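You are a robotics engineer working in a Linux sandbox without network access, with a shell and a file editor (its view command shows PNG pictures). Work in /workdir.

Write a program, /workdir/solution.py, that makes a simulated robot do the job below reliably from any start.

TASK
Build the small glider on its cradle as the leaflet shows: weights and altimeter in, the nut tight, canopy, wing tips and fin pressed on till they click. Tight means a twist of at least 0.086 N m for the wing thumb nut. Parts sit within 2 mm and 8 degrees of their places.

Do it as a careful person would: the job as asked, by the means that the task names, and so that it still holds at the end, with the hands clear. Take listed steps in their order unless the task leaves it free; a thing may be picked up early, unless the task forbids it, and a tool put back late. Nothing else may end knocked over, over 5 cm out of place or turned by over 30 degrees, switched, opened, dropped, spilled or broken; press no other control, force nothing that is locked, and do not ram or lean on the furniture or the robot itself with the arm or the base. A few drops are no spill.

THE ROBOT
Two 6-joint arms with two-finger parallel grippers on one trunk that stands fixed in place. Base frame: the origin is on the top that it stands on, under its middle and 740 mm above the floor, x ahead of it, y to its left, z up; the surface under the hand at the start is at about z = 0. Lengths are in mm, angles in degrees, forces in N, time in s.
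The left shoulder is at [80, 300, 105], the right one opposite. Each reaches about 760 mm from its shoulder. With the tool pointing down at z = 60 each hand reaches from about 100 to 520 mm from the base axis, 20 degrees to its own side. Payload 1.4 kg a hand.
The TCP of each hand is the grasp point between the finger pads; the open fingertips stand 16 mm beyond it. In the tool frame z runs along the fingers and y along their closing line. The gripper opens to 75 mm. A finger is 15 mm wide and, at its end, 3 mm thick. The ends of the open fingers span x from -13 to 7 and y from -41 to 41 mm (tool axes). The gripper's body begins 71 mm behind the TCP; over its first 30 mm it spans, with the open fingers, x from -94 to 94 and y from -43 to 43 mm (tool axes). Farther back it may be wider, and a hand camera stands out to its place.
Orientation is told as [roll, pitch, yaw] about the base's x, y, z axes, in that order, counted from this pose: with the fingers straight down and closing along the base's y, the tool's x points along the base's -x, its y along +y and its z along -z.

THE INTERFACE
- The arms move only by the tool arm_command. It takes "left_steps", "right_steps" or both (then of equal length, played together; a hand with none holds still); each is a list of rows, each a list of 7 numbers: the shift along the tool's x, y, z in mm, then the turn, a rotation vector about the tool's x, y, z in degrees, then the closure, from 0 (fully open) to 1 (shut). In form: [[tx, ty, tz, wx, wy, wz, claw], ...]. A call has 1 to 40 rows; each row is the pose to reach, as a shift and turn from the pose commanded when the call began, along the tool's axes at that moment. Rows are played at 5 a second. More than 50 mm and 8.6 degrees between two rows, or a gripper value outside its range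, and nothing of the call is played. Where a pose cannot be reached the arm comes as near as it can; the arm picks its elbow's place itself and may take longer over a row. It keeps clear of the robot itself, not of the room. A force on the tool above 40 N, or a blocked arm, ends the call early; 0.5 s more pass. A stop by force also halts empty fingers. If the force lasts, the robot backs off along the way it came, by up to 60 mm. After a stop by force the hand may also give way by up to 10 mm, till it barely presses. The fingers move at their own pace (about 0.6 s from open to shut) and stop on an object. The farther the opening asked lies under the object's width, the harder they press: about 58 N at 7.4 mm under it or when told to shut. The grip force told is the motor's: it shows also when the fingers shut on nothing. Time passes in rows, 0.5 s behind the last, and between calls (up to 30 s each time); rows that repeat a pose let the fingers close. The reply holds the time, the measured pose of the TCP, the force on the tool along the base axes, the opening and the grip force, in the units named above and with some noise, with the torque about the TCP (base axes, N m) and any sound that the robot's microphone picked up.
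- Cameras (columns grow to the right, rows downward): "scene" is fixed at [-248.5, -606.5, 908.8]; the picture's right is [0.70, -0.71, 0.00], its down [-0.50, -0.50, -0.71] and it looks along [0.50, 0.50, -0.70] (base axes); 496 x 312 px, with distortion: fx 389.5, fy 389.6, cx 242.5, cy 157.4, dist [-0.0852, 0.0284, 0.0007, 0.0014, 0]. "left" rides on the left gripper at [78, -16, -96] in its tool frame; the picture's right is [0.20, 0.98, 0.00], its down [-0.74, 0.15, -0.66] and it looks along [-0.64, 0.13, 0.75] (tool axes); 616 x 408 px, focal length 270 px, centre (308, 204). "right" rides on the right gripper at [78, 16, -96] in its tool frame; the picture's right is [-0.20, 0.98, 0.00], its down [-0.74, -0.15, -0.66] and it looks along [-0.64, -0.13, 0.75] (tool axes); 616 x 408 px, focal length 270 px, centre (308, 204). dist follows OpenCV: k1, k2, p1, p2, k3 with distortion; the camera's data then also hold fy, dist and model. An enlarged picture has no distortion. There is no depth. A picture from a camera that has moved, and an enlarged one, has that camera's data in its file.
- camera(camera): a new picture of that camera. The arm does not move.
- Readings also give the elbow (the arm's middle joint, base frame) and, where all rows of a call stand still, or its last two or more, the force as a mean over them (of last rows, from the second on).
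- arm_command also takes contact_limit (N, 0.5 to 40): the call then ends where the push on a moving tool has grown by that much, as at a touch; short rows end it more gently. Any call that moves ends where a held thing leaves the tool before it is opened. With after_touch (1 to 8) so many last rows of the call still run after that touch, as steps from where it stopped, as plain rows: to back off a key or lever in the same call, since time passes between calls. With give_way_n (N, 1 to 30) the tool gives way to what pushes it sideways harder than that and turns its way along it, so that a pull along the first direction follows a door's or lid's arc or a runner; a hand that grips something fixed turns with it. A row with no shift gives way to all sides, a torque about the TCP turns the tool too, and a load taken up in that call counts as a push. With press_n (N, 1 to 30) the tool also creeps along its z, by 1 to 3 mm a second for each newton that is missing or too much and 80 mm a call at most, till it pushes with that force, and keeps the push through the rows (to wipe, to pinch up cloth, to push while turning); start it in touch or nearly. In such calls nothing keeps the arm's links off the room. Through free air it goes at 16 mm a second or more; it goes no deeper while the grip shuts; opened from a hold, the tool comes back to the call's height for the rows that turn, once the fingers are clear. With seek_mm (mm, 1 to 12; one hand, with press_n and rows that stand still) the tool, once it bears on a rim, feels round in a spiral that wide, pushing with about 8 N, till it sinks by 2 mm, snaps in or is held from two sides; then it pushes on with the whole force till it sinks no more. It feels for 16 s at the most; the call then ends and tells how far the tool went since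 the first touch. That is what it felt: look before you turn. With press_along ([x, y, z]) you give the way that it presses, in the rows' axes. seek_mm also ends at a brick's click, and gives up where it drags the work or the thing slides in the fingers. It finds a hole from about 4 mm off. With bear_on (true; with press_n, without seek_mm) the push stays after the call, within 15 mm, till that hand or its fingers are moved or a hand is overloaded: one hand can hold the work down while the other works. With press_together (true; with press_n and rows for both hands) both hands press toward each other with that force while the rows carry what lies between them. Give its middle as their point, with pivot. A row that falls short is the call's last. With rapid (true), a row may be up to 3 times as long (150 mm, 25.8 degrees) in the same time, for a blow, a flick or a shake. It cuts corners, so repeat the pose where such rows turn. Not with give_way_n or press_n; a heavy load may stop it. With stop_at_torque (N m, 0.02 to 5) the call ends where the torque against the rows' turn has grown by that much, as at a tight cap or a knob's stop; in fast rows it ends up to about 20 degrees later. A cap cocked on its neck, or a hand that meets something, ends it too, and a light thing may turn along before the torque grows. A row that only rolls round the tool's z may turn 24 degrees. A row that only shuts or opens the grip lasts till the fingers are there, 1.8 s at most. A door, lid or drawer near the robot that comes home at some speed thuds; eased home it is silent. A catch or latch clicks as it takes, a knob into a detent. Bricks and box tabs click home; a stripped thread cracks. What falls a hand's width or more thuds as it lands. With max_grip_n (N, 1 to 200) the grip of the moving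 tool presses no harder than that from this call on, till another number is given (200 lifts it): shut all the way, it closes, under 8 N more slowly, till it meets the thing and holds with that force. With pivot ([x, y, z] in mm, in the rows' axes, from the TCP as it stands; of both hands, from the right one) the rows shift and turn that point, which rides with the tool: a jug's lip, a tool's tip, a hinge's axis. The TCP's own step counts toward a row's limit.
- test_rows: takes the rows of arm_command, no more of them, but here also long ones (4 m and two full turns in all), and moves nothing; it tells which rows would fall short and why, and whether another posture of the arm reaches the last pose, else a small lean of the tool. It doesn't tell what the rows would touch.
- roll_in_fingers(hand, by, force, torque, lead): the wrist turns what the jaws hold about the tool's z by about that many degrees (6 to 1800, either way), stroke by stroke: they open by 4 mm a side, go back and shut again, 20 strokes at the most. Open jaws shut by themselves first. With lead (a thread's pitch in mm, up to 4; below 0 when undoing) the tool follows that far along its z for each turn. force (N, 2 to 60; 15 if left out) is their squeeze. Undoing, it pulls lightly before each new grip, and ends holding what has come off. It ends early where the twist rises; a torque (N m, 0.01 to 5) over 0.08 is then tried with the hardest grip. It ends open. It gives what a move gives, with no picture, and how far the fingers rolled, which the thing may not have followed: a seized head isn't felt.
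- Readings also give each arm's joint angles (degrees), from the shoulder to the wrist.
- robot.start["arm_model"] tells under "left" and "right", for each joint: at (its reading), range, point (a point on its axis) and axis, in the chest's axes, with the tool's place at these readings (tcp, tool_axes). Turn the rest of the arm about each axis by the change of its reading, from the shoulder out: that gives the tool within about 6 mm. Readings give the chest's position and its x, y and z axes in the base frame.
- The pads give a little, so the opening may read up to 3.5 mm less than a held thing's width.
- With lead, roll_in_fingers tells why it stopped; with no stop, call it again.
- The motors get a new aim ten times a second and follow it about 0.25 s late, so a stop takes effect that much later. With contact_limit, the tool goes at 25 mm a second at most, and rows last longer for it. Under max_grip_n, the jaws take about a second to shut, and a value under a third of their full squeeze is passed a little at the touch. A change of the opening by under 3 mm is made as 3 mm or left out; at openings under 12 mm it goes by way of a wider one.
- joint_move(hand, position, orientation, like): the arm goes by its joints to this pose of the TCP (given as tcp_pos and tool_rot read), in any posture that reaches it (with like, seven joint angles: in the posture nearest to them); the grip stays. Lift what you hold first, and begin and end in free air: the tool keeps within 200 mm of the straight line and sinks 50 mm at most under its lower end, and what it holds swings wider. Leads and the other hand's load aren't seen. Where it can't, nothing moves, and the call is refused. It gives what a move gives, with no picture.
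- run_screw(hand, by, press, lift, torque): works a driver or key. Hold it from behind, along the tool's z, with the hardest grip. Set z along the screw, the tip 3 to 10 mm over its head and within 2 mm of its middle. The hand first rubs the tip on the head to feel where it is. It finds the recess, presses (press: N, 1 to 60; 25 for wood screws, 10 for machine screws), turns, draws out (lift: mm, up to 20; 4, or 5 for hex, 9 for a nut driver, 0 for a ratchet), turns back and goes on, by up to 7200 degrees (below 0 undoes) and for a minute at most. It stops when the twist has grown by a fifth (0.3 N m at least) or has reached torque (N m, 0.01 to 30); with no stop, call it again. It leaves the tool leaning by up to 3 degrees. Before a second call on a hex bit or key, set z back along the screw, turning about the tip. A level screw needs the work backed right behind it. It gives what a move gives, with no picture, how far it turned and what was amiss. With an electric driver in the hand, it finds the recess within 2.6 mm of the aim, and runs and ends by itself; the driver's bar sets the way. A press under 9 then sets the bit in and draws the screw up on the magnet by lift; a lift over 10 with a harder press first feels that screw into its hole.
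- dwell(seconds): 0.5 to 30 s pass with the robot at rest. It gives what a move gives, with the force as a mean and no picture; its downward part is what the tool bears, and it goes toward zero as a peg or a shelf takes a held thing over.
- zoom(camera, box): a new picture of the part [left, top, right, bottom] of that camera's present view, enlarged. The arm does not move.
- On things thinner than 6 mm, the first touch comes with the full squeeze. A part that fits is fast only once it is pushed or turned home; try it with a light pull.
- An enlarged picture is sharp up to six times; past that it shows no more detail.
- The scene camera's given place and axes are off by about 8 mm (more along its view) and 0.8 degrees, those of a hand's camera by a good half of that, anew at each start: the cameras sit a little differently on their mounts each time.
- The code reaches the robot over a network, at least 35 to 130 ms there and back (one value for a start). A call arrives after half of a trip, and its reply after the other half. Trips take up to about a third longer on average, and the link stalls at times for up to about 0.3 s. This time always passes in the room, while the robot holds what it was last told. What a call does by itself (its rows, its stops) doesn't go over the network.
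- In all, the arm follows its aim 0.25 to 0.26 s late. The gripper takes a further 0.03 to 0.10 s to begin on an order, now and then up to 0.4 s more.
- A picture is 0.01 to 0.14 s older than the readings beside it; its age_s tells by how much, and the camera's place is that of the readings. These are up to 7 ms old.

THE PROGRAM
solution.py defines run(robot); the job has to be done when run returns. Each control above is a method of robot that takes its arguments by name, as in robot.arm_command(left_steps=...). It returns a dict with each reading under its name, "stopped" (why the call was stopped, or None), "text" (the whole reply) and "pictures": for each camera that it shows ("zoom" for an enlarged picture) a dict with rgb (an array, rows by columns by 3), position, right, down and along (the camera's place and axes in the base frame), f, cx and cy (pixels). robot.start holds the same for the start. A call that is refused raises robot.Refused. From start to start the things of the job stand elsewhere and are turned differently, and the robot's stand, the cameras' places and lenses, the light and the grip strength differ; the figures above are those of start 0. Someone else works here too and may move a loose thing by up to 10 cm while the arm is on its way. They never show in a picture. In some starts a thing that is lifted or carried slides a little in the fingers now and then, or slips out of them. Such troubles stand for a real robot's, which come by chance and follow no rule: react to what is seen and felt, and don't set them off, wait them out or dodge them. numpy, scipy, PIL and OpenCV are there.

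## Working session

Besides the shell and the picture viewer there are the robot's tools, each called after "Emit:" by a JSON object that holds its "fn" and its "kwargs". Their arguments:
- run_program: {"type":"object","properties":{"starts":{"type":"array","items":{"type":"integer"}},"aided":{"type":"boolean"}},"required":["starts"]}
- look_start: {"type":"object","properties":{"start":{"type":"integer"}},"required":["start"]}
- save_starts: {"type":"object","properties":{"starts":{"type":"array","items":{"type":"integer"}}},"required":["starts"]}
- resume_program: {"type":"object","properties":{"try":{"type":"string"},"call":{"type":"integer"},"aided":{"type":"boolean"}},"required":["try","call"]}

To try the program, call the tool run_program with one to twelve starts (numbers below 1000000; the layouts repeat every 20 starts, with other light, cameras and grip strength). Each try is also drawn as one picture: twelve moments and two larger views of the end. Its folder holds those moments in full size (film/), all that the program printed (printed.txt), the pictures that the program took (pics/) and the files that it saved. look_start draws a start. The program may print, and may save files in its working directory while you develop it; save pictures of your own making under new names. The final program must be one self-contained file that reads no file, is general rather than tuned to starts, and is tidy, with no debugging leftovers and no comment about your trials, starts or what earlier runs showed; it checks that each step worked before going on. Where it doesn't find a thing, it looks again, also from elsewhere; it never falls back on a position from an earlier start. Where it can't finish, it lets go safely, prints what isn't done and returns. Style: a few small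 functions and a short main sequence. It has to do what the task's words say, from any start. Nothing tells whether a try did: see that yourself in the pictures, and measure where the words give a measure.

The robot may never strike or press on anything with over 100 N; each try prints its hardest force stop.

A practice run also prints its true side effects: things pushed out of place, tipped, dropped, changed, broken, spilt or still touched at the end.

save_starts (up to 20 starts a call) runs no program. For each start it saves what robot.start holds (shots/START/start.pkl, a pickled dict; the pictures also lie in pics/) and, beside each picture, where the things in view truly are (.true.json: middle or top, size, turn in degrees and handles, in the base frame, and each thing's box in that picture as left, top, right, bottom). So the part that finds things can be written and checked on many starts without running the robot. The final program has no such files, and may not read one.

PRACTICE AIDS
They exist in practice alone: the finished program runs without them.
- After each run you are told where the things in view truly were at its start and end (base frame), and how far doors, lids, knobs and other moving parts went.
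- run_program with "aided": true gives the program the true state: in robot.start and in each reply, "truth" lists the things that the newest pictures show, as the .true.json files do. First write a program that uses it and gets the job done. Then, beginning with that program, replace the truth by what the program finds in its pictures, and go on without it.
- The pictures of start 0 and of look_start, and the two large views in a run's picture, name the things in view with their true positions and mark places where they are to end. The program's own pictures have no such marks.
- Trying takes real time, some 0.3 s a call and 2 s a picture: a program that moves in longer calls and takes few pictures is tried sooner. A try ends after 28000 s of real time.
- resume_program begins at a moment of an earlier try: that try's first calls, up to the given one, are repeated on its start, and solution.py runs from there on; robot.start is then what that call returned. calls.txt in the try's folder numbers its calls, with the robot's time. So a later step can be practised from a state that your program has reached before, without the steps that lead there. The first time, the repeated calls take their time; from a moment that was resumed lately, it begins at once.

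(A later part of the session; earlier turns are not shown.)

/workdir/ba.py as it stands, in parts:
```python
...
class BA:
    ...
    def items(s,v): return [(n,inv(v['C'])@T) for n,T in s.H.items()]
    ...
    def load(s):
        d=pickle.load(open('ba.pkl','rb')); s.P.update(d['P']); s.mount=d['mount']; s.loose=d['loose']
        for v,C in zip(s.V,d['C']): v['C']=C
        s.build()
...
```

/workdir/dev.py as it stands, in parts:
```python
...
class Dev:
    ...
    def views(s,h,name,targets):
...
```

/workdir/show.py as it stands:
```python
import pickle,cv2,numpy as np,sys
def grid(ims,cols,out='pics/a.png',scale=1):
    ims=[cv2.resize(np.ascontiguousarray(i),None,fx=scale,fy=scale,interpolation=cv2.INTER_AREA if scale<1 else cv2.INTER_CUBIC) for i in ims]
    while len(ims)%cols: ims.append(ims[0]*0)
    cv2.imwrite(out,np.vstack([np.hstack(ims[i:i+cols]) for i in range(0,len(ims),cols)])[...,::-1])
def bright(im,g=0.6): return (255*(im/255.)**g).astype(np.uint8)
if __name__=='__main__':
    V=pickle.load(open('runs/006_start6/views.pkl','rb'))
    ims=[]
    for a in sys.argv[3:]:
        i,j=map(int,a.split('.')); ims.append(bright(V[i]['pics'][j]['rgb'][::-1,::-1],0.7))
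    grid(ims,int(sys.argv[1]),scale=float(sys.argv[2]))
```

View /workdir/start0/pics/000_scene.png

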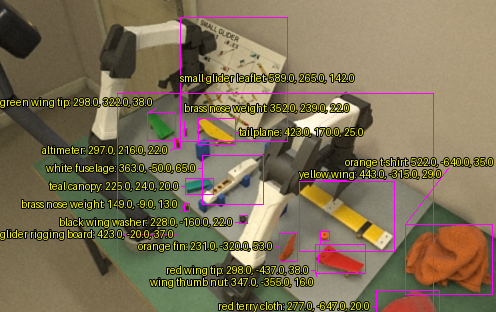

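```bash
cd /workdir; cat solution.py; cat tab.py; python tab.py; python -c "
import pickle
d=pickle.load(open('ba.pkl','rb'));print({k:round(float(v),2) for k,v in d['P'].items()})
st=pickle.load(open('shots/0/start.pkl','rb'));print(st.keys());print(st['arm_model']['right']);print(st['text'])"
```

```text
import sys,os
sys.path.insert(0,'/workdir')
from dev import *
from vis import *
from model0 import MOUNT
def run(robot):
    D=Dev(robot); h='right'; k=D.k[h]; rng=np.random.default_rng(0); log=[]
    def fk(q):
        p,R=k.fk(q); T=np.eye(4);T[:3,:3]=R;T[:3,3]=p; return T
    st={}
    def goto(p,o):
        D.jm(h,p,o); st['c']=k.ik(np.array(p,float),rpy(*o))[0]
    def play(qs,tag,pic=True,claw=0,**kw):
        T0=inv(fk(st['c'])); r=robot.arm_command(right_steps=[[*map(float,twist(T0@fk(q))),claw] for q in qs],**kw); st['c']=qs[-1]
        p=robot.camera(camera=h)['pictures'][h] if pic else None
        if p: p={a:b for a,b in p.items() if a!='rgb'}
        log.append(dict(tag=tag,cmd=np.array(qs),r={a:b for a,b in r.items() if a!='pictures'},pic=p)); return r
    for P,O in (([300,-100,130],[0,0,45]),([520,-100,120],[0,-35,20])):
        goto(P,O); q0=st['c'].copy(); play([q0],'start')
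        for a in np.r_[np.arange(.15,1.3,.15),np.arange(1.05,-1.3,-.15),np.arange(-1.05,.1,.15)]: play([q0+a*np.array([1,-1,1,-1,1,1])],'tri')
        for name,amps in (('d1',[.7,-.6,.5,-.4,.3,-.2,.1,0]),('d2',[.7,.7,-.6,-.6,.5,.5,-.45,-.45,.4,.4,-.35,-.35,.3,.3,-.2,-.2,0]),('d3',[1.2,-1.1,1,-.9,.8,-.7,.6,-.5,.4,-.3,0]),('plain',[0,0,0])):
            for i in range(5):
                q=q0+rng.uniform(-1.5,1.5,6); play([q+a*np.array([1,1,-1,1,1,1]) for a in amps],name)
        for i in range(8):
            q=q0+rng.uniform(-2,2,6); c=st['c']; play([c+(q-c)*t for t in np.linspace(0,1,9)[1:]],'slow')
    goto([300,-200,60],[0,0,20]); play([st['c']]*3,'close',claw=1)
    for z in (40,30,25,20,15,10,5,0,-5,-10,-15,-10,0,10,20,30,50):
        r=play([k.ik(np.array([300,-200,z],float),rpy(0,0,20))[0]]*3,'press',claw=1); print(z,r['right_tcp_pos'],r['right_tool_rot'],r['right_force'],r['right_moment'],r['stopped'])
        if r['stopped']: break
    pickle.dump(log,open('log.pkl','wb'))
import json,pickle,numpy as np
from PIL import Image
T={}
for s in range(20):
    th={}
    for c in ['scene','left','right']:
        d=json.load(open(f'shots/{s}/pics/000_{c}.true.json'))
        for t in d['things']:
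            th[(t['name'],tuple(t['centre']))]=t
    T[s]=list(th.values())
    st=pickle.load(open(f'shots/{s}/start.pkl','rb'))
    p=st['pictures']['scene']
    print(s,p['position'],p['along'],p['f'],p['rgb'].shape,p.get('dist'),st['pictures']['left']['f'],st['pictures']['right']['f'],st['pictures']['left']['rgb'].shape, st['chest position'])
names=sorted({t['name'] for s in T for t in T[s]})
for n in names:
    print(n)
    for s in T:
        b=[t for t in T[s] if 'board' in t['name']][0]
        l=[t for t in T[s] if t['name']==n]
        if l: print('  ',s,[(t['centre'],[t['centre'][0]-b['centre'][0],t['centre'][1]-b['centre'][1]],t.get('yaw'),t.get('size') if s==0 else '',t.get('tilt')) for t in l])
W=Image.new('RGB',(496*4,312*5))
for s in range(20):
    im=Image.open(f'shots/{s}/pics/000_scene.png').convert('RGB')
    W.paste(im,((s%4)*496,(s//4)*312))
W.save('pics/all_scene.png')
0 [-248.5 -606.5  908.8] [ 0.5047  0.5    -0.7037] 389.5 (312, 496, 3) [-0.0852  0.0284  0.0007  0.0014  0.    ] 270.0 270.0 (408, 616, 3) [-0.0, 0.0, 105.1]
1 [  45.2  249.2 1141.9] [ 0.2581 -0.148  -0.9547] 389.5 (312, 496, 3) [-0.0852  0.0284  0.0007  0.0014  0.    ] 270.0 270.0 (408, 616, 3) [0.1, -0.1, 104.8]
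2 [  -8.8  198.5 1140.5] [ 0.251  -0.1099 -0.9617] 389.5 (312, 496, 3) [-0.0852  0.0284  0.0007  0.0014  0.    ] 270.0 270.0 (408, 616, 3) [-0.0, 0.1, 104.9]
3 [ -19.1  255.4 1161.6] [ 0.2159 -0.1253 -0.9684] 328.5 (312, 496, 3) [-0.0852  0.0284  0.0007  0.0014  0.    ] 270.0 270.0 (408, 616, 3) [-0.2, -0.1, 105.0]
4 [  17.9  112.8 1156.7] [ 0.2975 -0.0526 -0.9533] 389.5 (312, 496, 3) [-0.0852  0.0284  0.0007  0.0014  0.    ] 270.0 270.0 (408, 616, 3) [-0.2, 0.2, 105.0]
5 [  -6.8  280.9 1115.5] [ 0.3052 -0.1127 -0.9456] 389.5 (312, 496, 3) [-0.0852  0.0284  0.0007  0.0014  0.    ] 270.0 270.0 (408, 616, 3) [0.1, 0.1, 104.9]
6 [ -39.6  128.5 1160.4] [ 2.097e-01  1.000e-04 -9.778e-01] 361.5 (312, 496, 3) [-0.0852  0.0284  0.0007  0.0014  0.    ] 270.0 270.0 (408, 616, 3) [-0.2, 0.1, 105.0]
7 [   4.6  236.  1155.3] [ 0.2291 -0.1111 -0.9671] 389.5 (312, 496, 3) [-0.0852  0.0284  0.0007  0.0014  0.    ] 270.0 270.0 (408, 616, 3) [0.1, 0.1, 104.9]
8 [ -40.1   77.1 1169.3] [ 0.2581  0.0094 -0.9661] 365.9 (312, 496, 3) [-0.0852  0.0284  0.0007  0.0014  0.    ] 270.0 270.0 (408, 616, 3) [0.0, 0.0, 104.9]
9 [-131.6   27.1 1494.9] [ 0.2593 -0.0303 -0.9653] 389.5 (312, 496, 3) [-0.0852  0.0284  0.0007  0.0014  0.    ] 270.0 270.0 (408, 616, 3) [-0.1, 0.0, 105.0]
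10 [-396.2  953.9  744.2] [ 0.5281 -0.7381 -0.4198] 389.5 (312, 496, 3) [-0.0852  0.0284  0.0007  0.0014  0.    ] 270.0 270.0 (408, 616, 3) [-0.2, -0.2, 105.2]
11 [  26.3  206.3 1158.3] [ 0.2188 -0.1027 -0.9704] 389.5 (312, 496, 3) [-0.0852  0.0284  0.0007  0.0014  0.    ] 270.0 270.0 (408, 616, 3) [0.1, 0.1, 104.9]
12 [ -67.1   43.4 1511.6] [ 0.2259 -0.0289 -0.9737] 389.5 (312, 496, 3) [-0.0852  0.0284  0.0007  0.0014  0.    ] 270.0 270.0 (408, 616, 3) [0.1, -0.1, 105.1]
13 [ -243.4 -1319.6   575.3] [ 0.3735  0.8684 -0.3261] 389.5 (312, 496, 3) [-0.0852  0.0284  0.0007  0.0014  0.    ] 270.0 270.0 (408, 616, 3) [-0.1, -0.0, 105.0]
14 [-181.4  411.4  950.1] [ 0.4911 -0.337  -0.8033] 389.5 (312, 496, 3) [-0.0852  0.0284  0.0007  0.0014  0.    ] 270.0 270.0 (408, 616, 3) [-0.2, 0.1, 104.9]
15 [-605.6 1014.5 1198.2] [ 0.5654 -0.5792 -0.5872] 389.5 (312, 496, 3) [-0.0852  0.0284  0.0007  0.0014  0.    ] 270.0 270.0 (408, 616, 3) [-0.0, 0.1, 105.1]
16 [ -90.3  923.4 1063.8] [ 0.244  -0.6844 -0.6871] 389.5 (312, 496, 3) [-0.0852  0.0284  0.0007  0.0014  0.    ] 270.0 270.0 (408, 616, 3) [-0.0, -0.0, 105.0]
17 [ -64.4 -215.3 1127.1] [ 0.4206  0.2426 -0.8742] 389.5 (312, 496, 3) [-0.0852  0.0284  0.0007  0.0014  0.    ] 270.0 270.0 (408, 616, 3) [0.1, 0.0, 105.1]
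18 [-541.9 -722.6  472.4] [ 0.7598  0.5895 -0.2742] 389.5 (312, 496, 3) [-0.0852  0.0284  0.0007  0.0014  0.    ] 270.0 270.0 (408, 616, 3) [-0.1, 0.1, 105.0]
19 [-357.8 -700.3  826.5] [ 0.5323  0.5873 -0.6096] 389.5 (312, 496, 3) [-0.0852  0.0284  0.0007  0.0014  0.    ] 270.0 270.0 (408, 616, 3) [-0.2, 0.1, 105.1]
altimeter
   0 [([297.0, 216.0, 22.0], [-126.0, 236.0], 158.0, [12.0, 22.0, 26.0], 0)]
   1 [([359.0, 30.0, 22.0], [-114.0, 100.0], -78.0, '', 0)]
   2 [([412.0, 45.0, 22.0], [-61.0, 115.0], 135.0, '', 0)]
   3 [([284.0, 134.0, 22.0], [-189.0, 204.0], -151.0, '', 0)]
   4 [([418.0, 124.0, 22.0], [-55.0, 194.0], 101.0, '', 0)]
   5 [([396.0, 64.0, 22.0], [-77.0, 34.0], 160.0, '', 0)]
   6 [([317.0, 83.0, 22.0], [-106.0, 103.0], 116.0, '', 0)]
   7 [([322.0, 161.0, 22.0], [-101.0, 181.0], -23.0, '', 0)]
   8 [([385.0, 96.0, 22.0], [-88.0, 66.0], 96.0, '', 0)]
   9 [([378.0, -48.0, 22.0], [-95.0, 22.0], -110.0, '', 0)]
   10 [([410.0, 77.0, 22.0], [-63.0, 197.0], -55.0, '', 0)]
   11 [([327.0, 41.0, 22.0], [-146.0, 111.0], 85.0, '', 0)]
   12 [([416.0, 175.0, 22.0], [-57.0, 245.0], -109.0, '', 0)]
   14 [([335.0, 27.0, 22.0], [-88.0, 97.0], 82.0, '', 0)]
   15 [([384.0, 100.0, 22.0], [-89.0, 220.0], -34.0, '', 0)]
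   16 [([316.0, 123.0, 22.0], [-107.0, 193.0], -106.0, '', 0)]
   17 [([390.0, 96.0, 22.0], [-83.0, 66.0], 92.0, '', 0)]
   18 [([262.0, 80.0, 22.0], [-161.0, 100.0], -147.0, '', 0)]
   19 [([289.0, 131.0, 22.0], [-134.0, 151.0], 12.0, '', 0)]
black wing washer
   0 [([228.0, -160.0, 22.0], [-195.0, -140.0], -90.0, [22.0, 22.0, 5.0], 0)]
   1 [([278.0, -210.0, 22.0], [-195.0, -140.0], -90.0, '', 0)]
   2 [([278.0, -210.0, 22.0], [-195.0, -140.0], -90.0, '', 0)]
   3 [([278.0, -210.0, 22.0], [-195.0, -140.0], -90.0, '', 0)]
   4 [([278.0, -210.0, 22.0], [-195.0, -140.0], -90.0, '', 0)]
   5 [([278.0, -110.0, 22.0], [-195.0, -140.0], -90.0, '', 0)]
   6 [([228.0, -160.0, 22.0], [-195.0, -140.0], -90.0, '', 0)]
   7 [([228.0, -160.0, 22.0], [-195.0, -140.0], -90.0, '', 0)]
   8 [([278.0, -110.0, 22.0], [-195.0, -140.0], -90.0, '', 0)]
   9 [([278.0, -210.0, 22.0], [-195.0, -140.0], -90.0, '', 0)]
   11 [([278.0, -210.0, 22.0], [-195.0, -140.0], -90.0, '', 0)]
   12 [([278.0, -210.0, 22.0], [-195.0, -140.0], -90.0, '', 0)]
   13 [([228.0, -210.0, 22.0], [-195.0, -140.0], -90.0, '', 0)]
   14 [([228.0, -210.0, 22.0], [-195.0, -140.0], -90.0, '', 0)]
   17 [([278.0, -110.0, 22.0], [-195.0, -140.0], -90.0, '', 0)]
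brass nose weight
   0 [([149.0, -9.0, 13.0], [-274.0, 11.0], 120.0, [12.0, 12.0, 26.0], 0), ([352.0, 239.0, 22.0], [-71.0, 259.0], 31.0, [12.0, 12.0, 26.0], 0)]
   2 [([134.0, -76.0, 13.0], [-339.0, -6.0], 80.0, '', 0), ([189.0, 35.0, 6.0], [-284.0, 105.0], 90.0, '', 90)]
   5 [([240.0, 124.0, 22.0], [-233.0, 94.0], 147.0, '', 0)]
   6 [([143.0, 218.0, 6.0], [-280.0, 238.0], -90.0, '', 90)]
   10 [([150.0, -105.0, 13.0], [-323.0, 15.0], -72.0, '', 0), ([213.0, -53.0, 22.0], [-260.0, 67.0], -14.0, '', 0)]
   14 [([138.0, 64.0, 6.0], [-285.0, 134.0], -90.0, '', 90), ([204.0, -63.0, 22.0], [-219.0, 7.0], 105.0, '', 0)]
   16 [([88.0, -30.0, 13.0], [-335.0, 40.0], -80.0, '', 0), ([162.0, 85.0, 22.0], [-261.0, 155.0], -157.0, '', 0)]
   17 [([222.0, 218.0, 22.0], [-251.0, 188.0], 75.0, '', 0), ([285.0, 312.0, 22.0], [-188.0, 282.0], -66.0, '', 0)]
   18 [([95.0, 8.0, 13.0], [-328.0, 28.0], 24.0, '', 0)]
   19 [([159.0, 202.0, 22.0], [-264.0, 222.0], -103.0, '', 0)]
glider rigging board
   0 [([423.0, -20.0, 37.0], [0.0, 0.0], -90.0, [1000.0, 530.0, 74.0], 0)]
   1 [([473.0, -70.0, 37.0], [0.0, 0.0], -90.0, '', 0)]
   2 [([473.0, -70.0, 37.0], [0.0, 0.0], -90.0, '', 0)]
   3 [([473.0, -70.0, 37.0], [0.0, 0.0], -90.0, '', 0)]
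   4 [([473.0, -70.0, 37.0], [0.0, 0.0], -90.0, '', 0)]
   5 [([473.0, 30.0, 37.0], [0.0, 0.0], -90.0, '', 0)]
   6 [([423.0, -20.0, 37.0], [0.0, 0.0], -90.0, '', 0)]
   7 [([423.0, -20.0, 37.0], [0.0, 0.0], -90.0, '', 0)]
   8 [([473.0, 30.0, 37.0], [0.0, 0.0], -90.0, '', 0)]
   9 [([473.0, -70.0, 37.0], [0.0, 0.0], -90.0, '', 0)]
   10 [([473.0, -120.0, 37.0], [0.0, 0.0], -90.0, '', 0)]
   11 [([473.0, -70.0, 37.0], [0.0, 0.0], -90.0, '', 0)]
   12 [([473.0, -70.0, 37.0], [0.0, 0.0], -90.0, '', 0)]
   13 [([423.0, -70.0, 37.0], [0.0, 0.0], -90.0, '', 0)]
   14 [([423.0, -70.0, 37.0], [0.0, 0.0], -90.0, '', 0)]
   15 [([473.0, -120.0, 37.0], [0.0, 0.0], -90.0, '', 0)]
   16 [([423.0, -70.0, 37.0], [0.0, 0.0], -90.0, '', 0)]
   17 [([473.0, 30.0, 37.0], [0.0, 0.0], -90.0, '', 0)]
   18 [([423.0, -20.0, 37.0], [0.0, 0.0], -90.0, '', 0)]
   19 [([423.0, -20.0, 37.0], [0.0, 0.0], -90.0, '', 0)]
green wing tip
   0 [([298.0, 322.0, 38.0], [-125.0, 342.0], -90.0, [106.0, 56.0, 38.0], 0)]
   1 [([348.0, 272.0, 38.0], [-125.0, 342.0], -90.0, '', 0)]
   2 [([348.0, 272.0, 38.0], [-125.0, 342.0], -90.0, '', 0)]
   3 [([348.0, 272.0, 38.0], [-125.0, 342.0], -90.0, '', 0)]
   4 [([348.0, 272.0, 38.0], [-125.0, 342.0], -90.0, '', 0)]
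   5 [([348.0, 372.0, 38.0], [-125.0, 342.0], -90.0, '', 0)]
   6 [([298.0, 322.0, 38.0], [-125.0, 342.0], -90.0, '', 0)]
   7 [([298.0, 322.0, 38.0], [-125.0, 342.0], -90.0, '', 0)]
   8 [([348.0, 372.0, 38.0], [-125.0, 342.0], -90.0, '', 0)]
   9 [([348.0, 272.0, 38.0], [-125.0, 342.0], -90.0, '', 0)]
   10 [([348.0, 222.0, 38.0], [-125.0, 342.0], -90.0, '', 0)]
   11 [([348.0, 272.0, 38.0], [-125.0, 342.0], -90.0, '', 0)]
   12 [([348.0, 272.0, 38.0], [-125.0, 342.0], -90.0, '', 0)]
   13 [([298.0, 272.0, 38.0], [-125.0, 342.0], -90.0, '', 0)]
   14 [([298.0, 272.0, 38.0], [-125.0, 342.0], -90.0, '', 0)]
   15 [([348.0, 222.0, 38.0], [-125.0, 342.0], -90.0, '', 0)]
   16 [([298.0, 272.0, 38.0], [-125.0, 342.0], -90.0, '', 0)]
   17 [([348.0, 372.0, 38.0], [-125.0, 342.0], -90.0, '', 0)]
   18 [([298.0, 322.0, 38.0], [-125.0, 342.0], -90.0, '', 0)]
   19 [([298.0, 322.0, 38.0], [-125.0, 342.0], -90.0, '', 0)]
grey sock
   10 [([261.0, -920.0, 29.0], [-212.0, -800.0], None, '', None)]
   15 [([261.0, -920.0, 29.0], [-212.0, -800.0], None, '', None)]
orange fin
   0 [([231.0, -320.0, 53.0], [-192.0, -300.0], -90.0, [13.0, 53.0, 68.0], 0)]
   1 [([281.0, -370.0, 53.0], [-192.0, -300.0], -90.0, '', 0)]
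   2 [([281.0, -370.0, 53.0], [-192.0, -300.0], -90.0, '', 0)]
   3 [([281.0, -370.0, 53.0], [-192.0, -300.0], -90.0, '', 0)]
   4 [([281.0, -370.0, 53.0], [-192.0, -300.0], -90.0, '', 0)]
   5 [([281.0, -270.0, 53.0], [-192.0, -300.0], -90.0, '', 0)]
   6 [([231.0, -320.0, 53.0], [-192.0, -300.0], -90.0, '', 0)]
   7 [([231.0, -320.0, 53.0], [-192.0, -300.0], -90.0, '', 0)]
   8 [([281.0, -270.0, 53.0], [-192.0, -300.0], -90.0, '', 0)]
   10 [([281.0, -420.0, 53.0], [-192.0, -300.0], -90.0, '', 0)]
   11 [([281.0, -370.0, 53.0], [-192.0, -300.0], -90.0, '', 0)]
   13 [([231.0, -370.0, 53.0], [-192.0, -300.0], -90.0, '', 0)]
   14 [([231.0, -370.0, 53.0], [-192.0, -300.0], -90.0, '', 0)]
   15 [([281.0, -420.0, 53.0], [-192.0, -300.0], -90.0, '', 0)]
   16 [([231.0, -370.0, 53.0], [-192.0, -300.0], -90.0, '', 0)]
   17 [([281.0, -270.0, 53.0], [-192.0, -300.0], -90.0, '', 0)]
   18 [([231.0, -320.0, 53.0], [-192.0, -300.0], -90.0, '', 0)]
   19 [([231.0, -320.0, 53.0], [-192.0, -300.0], -90.0, '', 0)]
orange t-shirt
   0 [([522.0, -640.0, 35.0], [99.0, -620.0], None, None, None)]
   1 [([572.0, -690.0, 35.0], [99.0, -620.0], None, '', None)]
   2 [([572.0, -690.0, 35.0], [99.0, -620.0], None, '', None)]
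   3 [([572.0, -690.0, 35.0], [99.0, -620.0], None, '', None)]
   4 [([572.0, -690.0, 35.0], [99.0, -620.0], None, '', None)]
   5 [([572.0, -590.0, 35.0], [99.0, -620.0], None, '', None)]
   6 [([522.0, -640.0, 35.0], [99.0, -620.0], None, '', None)]
   7 [([522.0, -640.0, 35.0], [99.0, -620.0], None, '', None)]
   8 [([572.0, -590.0, 35.0], [99.0, -620.0], None, '', None)]
   9 [([572.0, -690.0, 35.0], [99.0, -620.0], None, '', None)]
   10 [([572.0, -740.0, 35.0], [99.0, -620.0], None, '', None)]
   11 [([572.0, -690.0, 35.0], [99.0, -620.0], None, '', None)]
   12 [([572.0, -690.0, 35.0], [99.0, -620.0], None, '', None)]
   13 [([522.0, -690.0, 35.0], [99.0, -620.0], None, '', None)]
   14 [([522.0, -690.0, 35.0], [99.0, -620.0], None, '', None)]
   15 [([572.0, -740.0, 35.0], [99.0, -620.0], None, '', None)]
   16 [([522.0, -690.0, 35.0], [99.0, -620.0], None, '', None)]
   17 [([572.0, -590.0, 35.0], [99.0, -620.0], None, '', None)]
   18 [([522.0, -640.0, 35.0], [99.0, -620.0], None, '', None)]
   19 [([522.0, -640.0, 35.0], [99.0, -620.0], None, '', None)]
red terry cloth
   0 [([277.0, -647.0, 20.0], [-146.0, -627.0], None, None, None)]
   1 [([327.0, -697.0, 20.0], [-146.0, -627.0], None, '', None)]
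   2 [([327.0, -697.0, 20.0], [-146.0, -627.0], None, '', None)]
   3 [([327.0, -697.0, 20.0], [-146.0, -627.0], None, '', None)]
   4 [([327.0, -697.0, 20.0], [-146.0, -627.0], None, '', None)]
   5 [([327.0, -597.0, 20.0], [-146.0, -627.0], None, '', None)]
   6 [([277.0, -647.0, 20.0], [-146.0, -627.0], None, '', None)]
   7 [([277.0, -647.0, 20.0], [-146.0, -627.0], None, '', None)]
   8 [([327.0, -597.0, 20.0], [-146.0, -627.0], None, '', None)]
   9 [([327.0, -697.0, 20.0], [-146.0, -627.0], None, '', None)]
   10 [([327.0, -747.0, 20.0], [-146.0, -627.0], None, '', None)]
   11 [([327.0, -697.0, 20.0], [-146.0, -627.0], None, '', None)]
   12 [([327.0, -697.0, 20.0], [-146.0, -627.0], None, '', None)]
   13 [([277.0, -697.0, 20.0], [-146.0, -627.0], None, '', None)]
   14 [([277.0, -697.0, 20.0], [-146.0, -627.0], None, '', None)]
   15 [([327.0, -747.0, 20.0], [-146.0, -627.0], None, '', None)]
   16 [([277.0, -697.0, 20.0], [-146.0, -627.0], None, '', None)]
   17 [([327.0, -597.0, 20.0], [-146.0, -627.0], None, '', None)]
   18 [([277.0, -647.0, 20.0], [-146.0, -627.0], None, '', None)]
   19 [([277.0, -647.0, 20.0], [-146.0, -627.0], None, '', None)]
red wing tip
   0 [([298.0, -437.0, 38.0], [-125.0, -417.0], -90.0, [106.0, 56.0, 38.0], 0)]
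   1 [([348.0, -487.0, 38.0], [-125.0, -417.0], -90.0, '', 0)]
   2 [([348.0, -487.0, 38.0], [-125.0, -417.0], -90.0, '', 0)]
   3 [([348.0, -487.0, 38.0], [-125.0, -417.0], -90.0, '', 0)]
   4 [([348.0, -487.0, 38.0], [-125.0, -417.0], -90.0, '', 0)]
   5 [([348.0, -387.0, 38.0], [-125.0, -417.0], -90.0, '', 0)]
   6 [([298.0, -437.0, 38.0], [-125.0, -417.0], -90.0, '', 0)]
   7 [([298.0, -437.0, 38.0], [-125.0, -417.0], -90.0, '', 0)]
   8 [([348.0, -387.0, 38.0], [-125.0, -417.0], -90.0, '', 0)]
   9 [([348.0, -487.0, 38.0], [-125.0, -417.0], -90.0, '', 0)]
   10 [([348.0, -537.0, 38.0], [-125.0, -417.0], -90.0, '', 0)]
   11 [([348.0, -487.0, 38.0], [-125.0, -417.0], -90.0, '', 0)]
   12 [([348.0, -487.0, 38.0], [-125.0, -417.0], -90.0, '', 0)]
   13 [([298.0, -487.0, 38.0], [-125.0, -417.0], -90.0, '', 0)]
   14 [([298.0, -487.0, 38.0], [-125.0, -417.0], -90.0, '', 0)]
   15 [([348.0, -537.0, 38.0], [-125.0, -417.0], -90.0, '', 0)]
   16 [([298.0, -487.0, 38.0], [-125.0, -417.0], -90.0, '', 0)]
   17 [([348.0, -387.0, 38.0], [-125.0, -417.0], -90.0, '', 0)]
   18 [([298.0, -437.0, 38.0], [-125.0, -417.0], -90.0, '', 0)]
   19 [([298.0, -437.0, 38.0], [-125.0, -417.0], -90.0, '', 0)]
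small glider leaflet
   0 [([589.0, 265.0, 142.0], [166.0, 285.0], -90.0, [420.0, 193.0, 265.0], 0)]
   1 [([639.0, 215.0, 142.0], [166.0, 285.0], -90.0, '', 0)]
   2 [([639.0, 215.0, 142.0], [166.0, 285.0], -90.0, '', 0)]
   3 [([639.0, 215.0, 142.0], [166.0, 285.0], -90.0, '', 0)]
   4 [([639.0, 215.0, 142.0], [166.0, 285.0], -90.0, '', 0)]
   5 [([639.0, 315.0, 142.0], [166.0, 285.0], -90.0, '', 0)]
   6 [([589.0, 265.0, 142.0], [166.0, 285.0], -90.0, '', 0)]
   7 [([589.0, 265.0, 142.0], [166.0, 285.0], -90.0, '', 0)]
   8 [([639.0, 315.0, 142.0], [166.0, 285.0], -90.0, '', 0)]
   9 [([639.0, 215.0, 142.0], [166.0, 285.0], -90.0, '', 0)]
   10 [([639.0, 165.0, 142.0], [166.0, 285.0], -90.0, '', 0)]
   11 [([639.0, 215.0, 142.0], [166.0, 285.0], -90.0, '', 0)]
   12 [([639.0, 215.0, 142.0], [166.0, 285.0], -90.0, '', 0)]
   13 [([589.0, 215.0, 142.0], [166.0, 285.0], -90.0, '', 0)]
   14 [([589.0, 215.0, 142.0], [166.0, 285.0], -90.0, '', 0)]
   15 [([639.0, 165.0, 142.0], [166.0, 285.0], -90.0, '', 0)]
   16 [([589.0, 215.0, 142.0], [166.0, 285.0], -90.0, '', 0)]
   17 [([639.0, 315.0, 142.0], [166.0, 285.0], -90.0, '', 0)]
   18 [([589.0, 265.0, 142.0], [166.0, 285.0], -90.0, '', 0)]
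   19 [([589.0, 265.0, 142.0], [166.0, 285.0], -90.0, '', 0)]
tailplane
   0 [([423.0, 170.0, 25.0], [0.0, 190.0], -90.0, [160.0, 48.0, 3.0], 0)]
   1 [([473.0, 120.0, 25.0], [0.0, 190.0], -90.0, '', 0)]
   2 [([473.0, 120.0, 25.0], [0.0, 190.0], -90.0, '', 0)]
   3 [([473.0, 120.0, 25.0], [0.0, 190.0], -90.0, '', 0)]
   4 [([473.0, 120.0, 25.0], [0.0, 190.0], -90.0, '', 0)]
   5 [([473.0, 220.0, 25.0], [0.0, 190.0], -90.0, '', 0)]
   6 [([423.0, 170.0, 25.0], [0.0, 190.0], -90.0, '', 0)]
   7 [([423.0, 170.0, 25.0], [0.0, 190.0], -90.0, '', 0)]
   8 [([473.0, 220.0, 25.0], [0.0, 190.0], -90.0, '', 0)]
   9 [([473.0, 120.0, 25.0], [0.0, 190.0], -90.0, '', 0)]
   10 [([473.0, 70.0, 25.0], [0.0, 190.0], -90.0, '', 0)]
   11 [([473.0, 120.0, 25.0], [0.0, 190.0], -90.0, '', 0)]
   12 [([473.0, 120.0, 25.0], [0.0, 190.0], -90.0, '', 0)]
   13 [([423.0, 120.0, 25.0], [0.0, 190.0], -90.0, '', 0)]
   14 [([423.0, 120.0, 25.0], [0.0, 190.0], -90.0, '', 0)]
   15 [([473.0, 70.0, 25.0], [0.0, 190.0], -90.0, '', 0)]
   16 [([423.0, 120.0, 25.0], [0.0, 190.0], -90.0, '', 0)]
   17 [([473.0, 220.0, 25.0], [0.0, 190.0], -90.0, '', 0)]
   18 [([423.0, 170.0, 25.0], [0.0, 190.0], -90.0, '', 0)]
   19 [([423.0, 170.0, 25.0], [0.0, 190.0], -90.0, '', 0)]
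teal canopy
   0 [([225.0, 24.0, 20.0], [-198.0, 44.0], 65.0, [28.0, 81.0, 22.0], 0)]
   1 [([359.0, 130.0, 20.0], [-114.0, 200.0], 0.0, '', 0)]
   2 [([379.0, 121.0, 20.0], [-94.0, 191.0], -50.0, '', 0)]
   3 [([372.0, 123.0, 20.0], [-101.0, 193.0], -166.0, '', 0)]
   4 [([327.0, 138.0, 20.0], [-146.0, 208.0], -12.0, '', 0)]
   5 [([273.0, 189.0, 20.0], [-200.0, 159.0], 98.0, '', 0)]
   6 [([278.0, 188.0, 20.0], [-145.0, 208.0], 78.0, '', 0)]
   7 [([270.0, 161.0, 20.0], [-153.0, 181.0], 159.0, '', 0)]
   8 [([333.0, 218.0, 20.0], [-140.0, 188.0], 175.0, '', 0)]
   9 [([315.0, 60.0, 20.0], [-158.0, 130.0], 135.0, '', 0)]
   10 [([280.0, 64.0, 20.0], [-193.0, 184.0], 165.0, '', 0)]
   11 [([297.0, 172.0, 20.0], [-176.0, 242.0], 74.0, '', 0)]
   12 [([344.0, 146.0, 20.0], [-129.0, 216.0], -41.0, '', 0)]
   13 [([220.0, 176.0, 20.0], [-203.0, 246.0], -15.0, '', 0)]
   14 [([217.0, 113.0, 20.0], [-206.0, 183.0], -107.0, '', 0)]
   15 [([436.0, -65.0, 20.0], [-37.0, 55.0], -54.0, '', 0)]
   16 [([258.0, -5.0, 20.0], [-165.0, 65.0], 47.0, '', 0)]
   17 [([328.0, 180.0, 20.0], [-145.0, 150.0], -9.0, '', 0)]
   18 [([346.0, 204.0, 20.0], [-77.0, 224.0], -172.0, '', 0)]
   19 [([311.0, 40.0, 20.0], [-112.0, 60.0], -3.0, '', 0)]
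white fuselage
   0 [([363.0, -50.0, 65.0], [-60.0, -30.0], -90.0, [28.0, 360.0, 61.0], 0)]
   1 [([413.0, -100.0, 65.0], [-60.0, -30.0], -90.0, '', 0)]
   2 [([413.0, -100.0, 65.0], [-60.0, -30.0], -90.0, '', 0)]
   3 [([413.0, -100.0, 65.0], [-60.0, -30.0], -90.0, '', 0)]
   4 [([413.0, -100.0, 65.0], [-60.0, -30.0], -90.0, '', 0)]
   5 [([413.0, 0.0, 65.0], [-60.0, -30.0], -90.0, '', 0)]
   6 [([363.0, -50.0, 65.0], [-60.0, -30.0], -90.0, '', 0)]
   7 [([363.0, -50.0, 65.0], [-60.0, -30.0], -90.0, '', 0)]
   8 [([413.0, 0.0, 65.0], [-60.0, -30.0], -90.0, '', 0)]
   9 [([413.0, -100.0, 65.0], [-60.0, -30.0], -90.0, '', 0)]
   10 [([413.0, -150.0, 65.0], [-60.0, -30.0], -90.0, '', 0)]
   11 [([413.0, -100.0, 65.0], [-60.0, -30.0], -90.0, '', 0)]
   12 [([413.0, -100.0, 65.0], [-60.0, -30.0], -90.0, '', 0)]
   13 [([363.0, -100.0, 65.0], [-60.0, -30.0], -90.0, '', 0)]
   14 [([363.0, -100.0, 65.0], [-60.0, -30.0], -90.0, '', 0)]
   15 [([413.0, -150.0, 65.0], [-60.0, -30.0], -90.0, '', 0)]
   16 [([363.0, -100.0, 65.0], [-60.0, -30.0], -90.0, '', 0)]
   17 [([413.0, 0.0, 65.0], [-60.0, -30.0], -90.0, '', 0)]
   18 [([363.0, -50.0, 65.0], [-60.0, -30.0], -90.0, '', 0)]
   19 [([363.0, -50.0, 65.0], [-60.0, -30.0], -90.0, '', 0)]
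wing thumb nut
   0 [([347.0, -355.0, 16.0], [-76.0, -335.0], 64.0, [24.0, 24.0, 13.0], 0)]
   1 [([424.0, -289.0, 16.0], [-49.0, -219.0], 114.0, '', 0)]
   2 [([561.0, -372.0, 16.0], [88.0, -302.0], -152.0, '', 0)]
   3 [([424.0, -64.0, 16.0], [-49.0, 6.0], -101.0, '', 0)]
   4 [([581.0, -235.0, 16.0], [108.0, -165.0], -4.0, '', 0)]
   5 [([543.0, 43.0, 16.0], [70.0, 13.0], 171.0, '', 0)]
   6 [([380.0, -332.0, 16.0], [-43.0, -312.0], 148.0, '', 0)]
   7 [([172.0, -90.0, 16.0], [-251.0, -70.0], -125.0, '', 0)]
   8 [([407.0, -153.0, 16.0], [-66.0, -183.0], -60.0, '', 0)]
   9 [([432.0, -184.0, 16.0], [-41.0, -114.0], 93.0, '', 0)]
   11 [([225.0, -209.0, 16.0], [-248.0, -139.0], 132.0, '', 0)]
   12 [([428.0, -289.0, 16.0], [-45.0, -219.0], -161.0, '', 0)]
   13 [([320.0, -182.0, 16.0], [-103.0, -112.0], 7.0, '', 0)]
   14 [([527.0, -368.0, 16.0], [104.0, -298.0], 126.0, '', 0)]
   16 [([520.0, -166.0, 16.0], [97.0, -96.0], -49.0, '', 0)]
   17 [([381.0, -77.0, 16.0], [-92.0, -107.0], 149.0, '', 0)]
   18 [([166.0, -76.0, 16.0], [-257.0, -56.0], -131.0, '', 0)]
   19 [([359.0, -468.0, 16.0], [-64.0, -448.0], 85.0, '', 0)]
yellow polishing cloth
   10 [([83.0, -899.0, 24.0], [-390.0, -779.0], None, '', None)]
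   15 [([83.0, -899.0, 24.0], [-390.0, -779.0], None, '', None)]
yellow wing
   0 [([443.0, -315.0, 29.0], [20.0, -295.0], -90.0, [360.0, 58.0, 11.0], 0)]
   1 [([493.0, -365.0, 29.0], [20.0, -295.0], -90.0, '', 0)]
   2 [([493.0, -365.0, 29.0], [20.0, -295.0], -90.0, '', 0)]
   3 [([493.0, -365.0, 29.0], [20.0, -295.0], -90.0, '', 0)]
   4 [([493.0, -365.0, 29.0], [20.0, -295.0], -90.0, '', 0)]
   5 [([493.0, -265.0, 29.0], [20.0, -295.0], -90.0, '', 0)]
   6 [([443.0, -315.0, 29.0], [20.0, -295.0], -90.0, '', 0)]
   7 [([443.0, -315.0, 29.0], [20.0, -295.0], -90.0, '', 0)]
   8 [([493.0, -265.0, 29.0], [20.0, -295.0], -90.0, '', 0)]
   9 [([493.0, -365.0, 29.0], [20.0, -295.0], -90.0, '', 0)]
   10 [([493.0, -415.0, 29.0], [20.0, -295.0], -90.0, '', 0)]
   11 [([493.0, -365.0, 29.0], [20.0, -295.0], -90.0, '', 0)]
   12 [([493.0, -365.0, 29.0], [20.0, -295.0], -90.0, '', 0)]
   13 [([443.0, -365.0, 29.0], [20.0, -295.0], -90.0, '', 0)]
   14 [([443.0, -365.0, 29.0], [20.0, -295.0], -90.0, '', 0)]
   15 [([493.0, -415.0, 29.0], [20.0, -295.0], -90.0, '', 0)]
   16 [([443.0, -365.0, 29.0], [20.0, -295.0], -90.0, '', 0)]
   17 [([493.0, -265.0, 29.0], [20.0, -295.0], -90.0, '', 0)]
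   18 [([443.0, -315.0, 29.0], [20.0, -295.0], -90.0, '', 0)]
   19 [([443.0, -315.0, 29.0], [20.0, -295.0], -90.0, '', 0)]
{'c1x0': -144.28, 'c1x1': -126.15, 'c2x0': -38.88, 'c2x1': -20.78, 'c3x0': 109.53, 'c3x1': 127.67, 'cy': 29.84, 'cz': 34.0, 'cz1': 46.97, 'cyi': 15.57, 'c3z': 51.0, 'c3z1': 58.02, 'c3yi': 5.06, 'nsx0': -193.19, 'nsx1': -181.12, 'nsy': 11.86, 'nsz': 45.64, 'tsx0': 181.43, 'tsx1': 192.44, 'tsy': 7.7, 'tsz': 55.74, 'px0': -59.86, 'px1': -20.26, 'py0': 152.11, 'py1': 175.67, 'pz': 74.0, 'wrx': 80.0, 'wry': -265.0, 'wrl': 34.9, 'wrd': 110.05, 'wrw': 4.98, 'trx': 60.0, 'try_': 220.0, 'trl': 34.97, 'trd': 45.07, 'trw': 4.97, 'trx0': -149.66, 'trx1': -76.6, 'try0': 10.56, 'trz': 55.98, 'bayz': 52.0, 'b1': -137.1, 'b2': -119.2, 'br': 6.35, 'pk0': -105.37, 'pk1': -82.78, 'pky': 6.21, 'pyx0': -71.94, 'pyx1': -9.11, 'pyz': 74.31, 'rx': 29.66, 'rz1': 61.62, 'rz0': 47.86, 'ry': 13.99, 'botx': -12.13, 'nx': -153.0, 'nz': 61.0, 'ntz1': 50.0, 'ntz0': 43.0, 'nty': 6.0, 'fy': 14.01, 'studx': -33.99, 'studz': 95.24, 'studr': 2.5, 'pinx': -56.0, 'pinz': 81.35, 'pinr': 2.02, 'boomz': 54.59, 'boomr': 3.35, 'tx0': 131.65, 'tx1': 180.0, 'ty': 9.01, 'tz0': 57.14, 'tz1': 60.73, 'tp1': 143.67, 'tp2': 167.55, 'tpz': 71.19, 'tpr': 2.05, 'wc': 28.96, 'wcy': 16.08, 'wcz': 7.35, 'wh1': -16.04, 'wh2': 5.94, 'wh1r': 2.38, 'wh2r': 2.87, 'wey': 155.75, 'wey1': 180.0, 'wez': 4.23, 'wpx': 13.01, 'wpy': 168.11, 'wpz': 11.45, 'wpr': 1.99, 'wst0': 100.04, 'wst1': 117.79, 'wa1': 7.45, 'wa0': 1.89, 'wat': 0.8, 'tc': 24.07, 'tcy': 9.88, 'ttx': -4.1, 'tty': 80.0, 'th': 12.06, 'thr': 2.3, 'tt': 2.6, 'kx': 27.98, 'ky0': -11.52, 'ky1': 11.35, 'kz': 8.45, 'kh': 13.01, 'khr': 2.33, 'kty': 94.88, 'ktx0': -8.13, 'ktx1': 25.37, 'ktz': 33.97, 'krz': 1.74, 'krx1': 27.32, 'kta': 4.79, 'kra': 7.82, 'fx': 23.98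, 'fy_': 6.48, 'fz': 8.83, 'fb0': -23.87, 'fb1': 23.68, 'ft0': 6.08, 'ft1': 28.75, 'ftz': 67.71, 'fbt': 1.43, 'war': 11.05, 'waz': 5.08, 'wahr': 2.85, 'nr': 12.12, 'nz_': 11.87, 'nhr': 2.75, 'wr': 6.0, 'wz': 26.0, 'ax': 11.13, 'ay': 5.67, 'az': 26.02, 'wz0': 23.0, 'tz_0': 23.0, 'kz0': 19.13, 'fz0': 19.0, 'waz0': 19.05, 'cr': 1.5, 'c15': -22.0, 'c15z': 24.93, 'cl': 40.72, 'cw': 13.33, 'cfz': 8.84, 'c1': -33.0, 'c1z': 16.26, 'c2': 0.0, 'c2z': 24.06, 'c3z_': 20.76, 'ctw': 12.0, 'gx': -65.08, 'gy': 330.2, 'rx_': -65.11, 'ry_': -345.17, 'fnx': -135.14, 'fny': -269.9, 'wax': -135.11, 'way': -110.01, 'g0x0': -6.54, 'g0x1': 5.27, 'g0t': 2.71, 'g1z': -13.18, 'g1x0': -28.17, 'g1x1': 9.2, 'g1t': 6.03, 'g2x0': -50.71, 'g2x1': 1.23, 'g2t': 20.0, 'g2z': -50.0, 'gz': 16.0, 'g1x2': 7.66, 'g2x2': 9.19}
dict_keys(['stopped', 'text', 'clock', 'left_tcp_pos', 'left_tool_rot', 'left_force', 'left_moment', 'left_finger_gap', 'left_finger_force', 'left_joint angles', 'left_elbow', 'right_tcp_pos', 'right_tool_rot', 'right_force', 'right_moment', 'right_finger_gap', 'right_finger_force', 'right_joint angles', 'right_elbow', 'chest position', 'chest axes', 'pictures', 'arm_model'])
{'at': [0.52, 26.29, 0.0, 73.72, 81.47, 89.47, 0.59], 'range': [[-148.0, 173.0], [-88.0, 118.0], [0.0, 0.0], [2.0, 175.0], [-88.0, 88.0], [2.0, 178.0], [-118.0, 118.0]], 'point': [[60.0, -300.0, -40.9], [80.0, -299.8, 0.0], [80.0, -299.8, 0.0], [196.9, -298.7, 236.7], [448.6, -296.5, 253.2], [486.2, -296.1, 178.2], [445.8, -296.2, 143.9]], 'axis': [[0.0, 0.0, 1.0], [-0.009, 1.0, 0.0], [0.0, 0.0, 0.0], [-0.009, 1.0, 0.0], [-0.009, 1.0, 0.0], [-0.9996, -0.009, 0.026], [-0.0261, 0.009, -0.9996]], 'slides': [False, False, False, False, False, False, False], 'tcp': [398.4, -294.9, 14.1], 'tool_axes': [[-0.9997, 0.0012, 0.0261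], [0.0014, 1.0, 0.009], [-0.0261, 0.009, -0.9996]]}
clock: 0.0
left_tcp_pos: [397.0, 295.7, 112.7]
left_tool_rot: [-0.4, 1.0, 0.2]
left_force: [-0.1, 0.0, -0.1]
left_moment: [0.02, 0.0, -0.01]
left_finger_gap: 75.0
left_finger_force: 0.1
left_joint angles: [0.5, 25.3, 0.0, 76.6, 79.1, 89.6, 0.7]
left_elbow: [193.2, 299.2, 344.1]
right_tcp_pos: [398.3, -295.0, 119.0]
right_tool_rot: [0.5, 1.5, -0.1]
right_force: [-0.2, 0.4, -1.1]
right_moment: [-0.03, 0.0, 0.0]
right_finger_gap: 75.0
right_finger_force: 0.1
right_joint angles: [0.5, 26.3, 0.0, 73.7, 81.5, 89.5, 0.6]
right_elbow: [196.9, -299.0, 341.9]
chest position: [-0.0, 0.0, 105.1]
chest axes: [[1.0, 0.0, 0.0], [0.0, 1.0, 0.0], [0.0, 0.0, 1.0]]
```

```bash
cd /workdir; python -c "
import pickle
V=pickle.load(open('runs/006_start6/views.pkl','rb'))
for i,v in enumerate(V): print(i,v['name'],v['hand'],v['names'],v['read'][v['hand']+'_tcp_pos'],v['read'][v['hand']+'_tool_rot'])
"; ls pics runs runs/*; python show.py 3 1 0.0 2.0 8.0 13.0 25.0 17.0
```

```text
0 bay90_0 right ['wide', 'bay', 'mid', 'washer'] [263.7, -21.3, 122.6] [0.6, -0.3, 89.8]
1 bay90_-35 right ['wide', 'bay', 'mid', 'washer'] [263.5, -64.8, 128.1] [0.6, -34.4, 89.2]
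2 bay10_0 right ['wide', 'bay', 'mid', 'washer'] [282.3, -51.9, 131.2] [0.6, -0.4, 10.1]
3 bay120_-20 right ['wide', 'bay', 'mid', 'washer'] [262.9, -44.8, 128.5] [0.6, -19.3, 119.3]
4 mid80_-35 right ['wide', 'bay', 'mid', 'tail'] [357.0, -45.4, 132.8] [-1.0, -34.9, 80.9]
5 tail20_-25 right ['wide', 'tail'] [514.4, -51.6, 144.9] [0.6, -27.1, 20.2]
6 tail45_-40 right ['wide', 'tail'] [507.9, -62.7, 131.3] [0.1, -39.9, 44.8]
7 wing0_0 right ['wide', 'wing', 'wing', 'wing', 'nut'] [477.5, -322.9, 108.3] [-0.3, -4.4, 0.0]
8 wing90_0 right ['wide', 'wing', 'wing', 'wing', 'nut'] [447.2, -294.3, 97.8] [0.9, 0.2, 89.7]
9 wing-90_0 right ['wide', 'wing', 'wing', 'nut'] [438.7, -336.3, 96.3] [-0.7, 0.1, -89.6]
10 wing0_-30 right ['wide', 'wing', 'wing', 'wing', 'nut'] [405.6, -320.2, 118.8] [-0.3, -29.0, -0.6]
11 red0_0 right ['wide', 'red', 'fin'] [319.2, -439.9, 110.1] [-0.1, -0.6, 0.0]
12 red-60_0 right ['wide', 'red'] [305.7, -457.9, 108.2] [-0.2, 0.3, -59.8]
13 red-20_-30 right ['wide', 'red', 'fin'] [259.4, -427.9, 129.5] [0.1, -29.3, -20.6]
14 fin-90_0 right ['wide', 'fin', 'nut', 'washer'] [225.6, -339.7, 128.8] [0.2, 0.2, -89.9]
15 fin90_0 right ['wide', 'fin', 'nut', 'washer'] [238.0, -299.4, 129.6] [-0.3, -0.4, 89.6]
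16 fin0_10 right ['wide', 'fin', 'nut', 'washer'] [263.1, -322.9, 128.9] [0.4, 9.5, 0.6]
17 Lbay-90_-35 left ['wide', 'bay', 'mid', 'altimeter'] [265.1, -34.8, 134.5] [0.3, -35.4, -89.6]
18 Ltail-30_-40 left ['wide', 'tail'] [501.2, -37.9, 134.5] [0.0, -40.4, -30.4]
19 tp0_0 left ['wide', 'tailplane', 'tailplane'] [440.5, 178.7, 109.7] [0.4, 0.1, 0.0]
20 tp-80_0 left ['wide', 'tailplane', 'tailplane'] [431.0, 154.0, 105.8] [-0.6, 0.5, -79.5]
21 tp0_-25 left ['wide', 'tailplane', 'tailplane'] [393.1, 169.9, 118.2] [-0.2, -24.3, -0.4]
22 green0_0 left ['wide', 'green'] [323.3, 326.6, 112.2] [0.6, -0.9, 0.3]
23 green60_0 left ['wide', 'green'] [306.1, 343.5, 109.3] [0.4, 0.0, 59.5]
24 green-80_0 left ['wide', 'green'] [308.6, 301.4, 109.7] [-0.2, 0.0, -79.5]
25 can0_0 left ['wide', 'canopy', 'altimeter'] [291.6, 193.0, 110.1] [-0.3, 0.0, 0.1]
26 can-90_0 left ['wide', 'canopy', 'altimeter'] [281.4, 171.8, 108.6] [-0.4, 0.0, -89.5]
27 can-90_-35 left ['wide', 'canopy', 'altimeter'] [280.9, 237.2, 110.0] [-0.4, -34.7, -89.7]
28 can-20_-30 left ['wide', 'canopy', 'altimeter'] [245.1, 202.8, 110.8] [0.1, -29.9, -20.3]
29 wt left ['wide', 'weight'] [146.1, 205.6, 98.5] [0.1, 0.2, -89.5]
30 fing0left left ['wide', 'f'] [298.9, 250.9, 139.5] [0.3, -0.3, -0.3]
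31 fing0right right ['wide', 'f'] [298.0, -349.6, 150.4] [-0.1, 0.4, -0.2]
32 fing0.5left left ['wide', 'f'] [298.8, 250.2, 139.5] [0.1, -0.2, -0.4]
33 fing0.5right right ['wide', 'f'] [298.5, -349.7, 150.3] [-0.2, 0.3, -0.1]
34 fing0.8left left ['wide', 'f'] [298.9, 250.4, 139.5] [0.1, -0.2, -0.2]
35 fing0.8right right ['wide', 'f'] [298.6, -349.6, 150.3] [-0.2, 0.3, -0.1]
36 fing1left left ['wide', 'f'] [299.0, 250.4, 139.6] [0.1, -0.2, -0.3]
37 fing1right right ['wide', 'f'] [298.6, -349.5, 150.3] [-0.2, 0.3, -0.1]
38 other0 right ['wide', 'f', 'f'] [302.7, -121.3, 169.4] [0.7, -49.5, 88.8]
39 other90 right ['wide', 'f', 'f'] [301.9, -121.3, 169.0] [0.8, -49.5, 88.8]
40 other-90 right ['wide', 'f', 'f'] [301.7, -121.3, 169.0] [0.8, -49.5, 88.8]
pics:
a.png
all_scene.png
b.png
c.png

runs:
002_start1
003_start17
004_start17
005_start5
006_start6
007_start13
007_start4
008_start6

runs/002_start1:
pics

runs/003_start17:
film
film.png
pics
printed.txt
solution.py

runs/004_start17:
calls.txt
film
film.png
fus.pkl
fus_zoom.png
l1.pkl
l1_left.png
l1z.pkl
l1z_zoom.png
leaf.pkl
leaf_zoom.png
pics
printed.txt
solution.py

runs/005_start5:
calls.txt
film
film.png
fin.pkl
fin.png
fin2.pkl
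fin2.png
green.pkl
green.png
hleaf00.pkl
hleaf00.png
hleaf01.pkl
hleaf01.png
hleaf10.pkl
hleaf10.png
hleaf11.pkl
hleaf11.png
hleaf20.pkl
hleaf20.png
hleaf21.pkl
hleaf21.png
l1.pkl
l1.png
l2.pkl
l2.png
l3.pkl
l3.png
l4.pkl
l4.png
l5.pkl
l5.png
leaf00.pkl
leaf00.png
leaf01.pkl
leaf01.png
leaf10.pkl
leaf10.png
leaf11.pkl
leaf11.png
leaf20.pkl
leaf20.png
leaf21.pkl
leaf21.png
mid.pkl
mid.png
nose.pkl
nose.png
pics
printed.txt
r1.pkl
r1.png
r2.pkl
r2.png
red.pkl
red.png
red2.pkl
red2.png
solution.py
tail.pkl
tail.png
washer.pkl
washer.png

runs/006_start6:
calls.txt
film
film.png
pics
printed.txt
solution.py
views.pkl

runs/007_start13:
calls.txt
film
film.png
pics
printed.txt
sc.pkl
solution.py

runs/007_start4:
calls.txt
film
film.png
pics
printed.txt
sc.pkl
solution.py

runs/008_start6:
calls.txt
film
film.png
log.pkl
pics
printed.txt
solution.py
```

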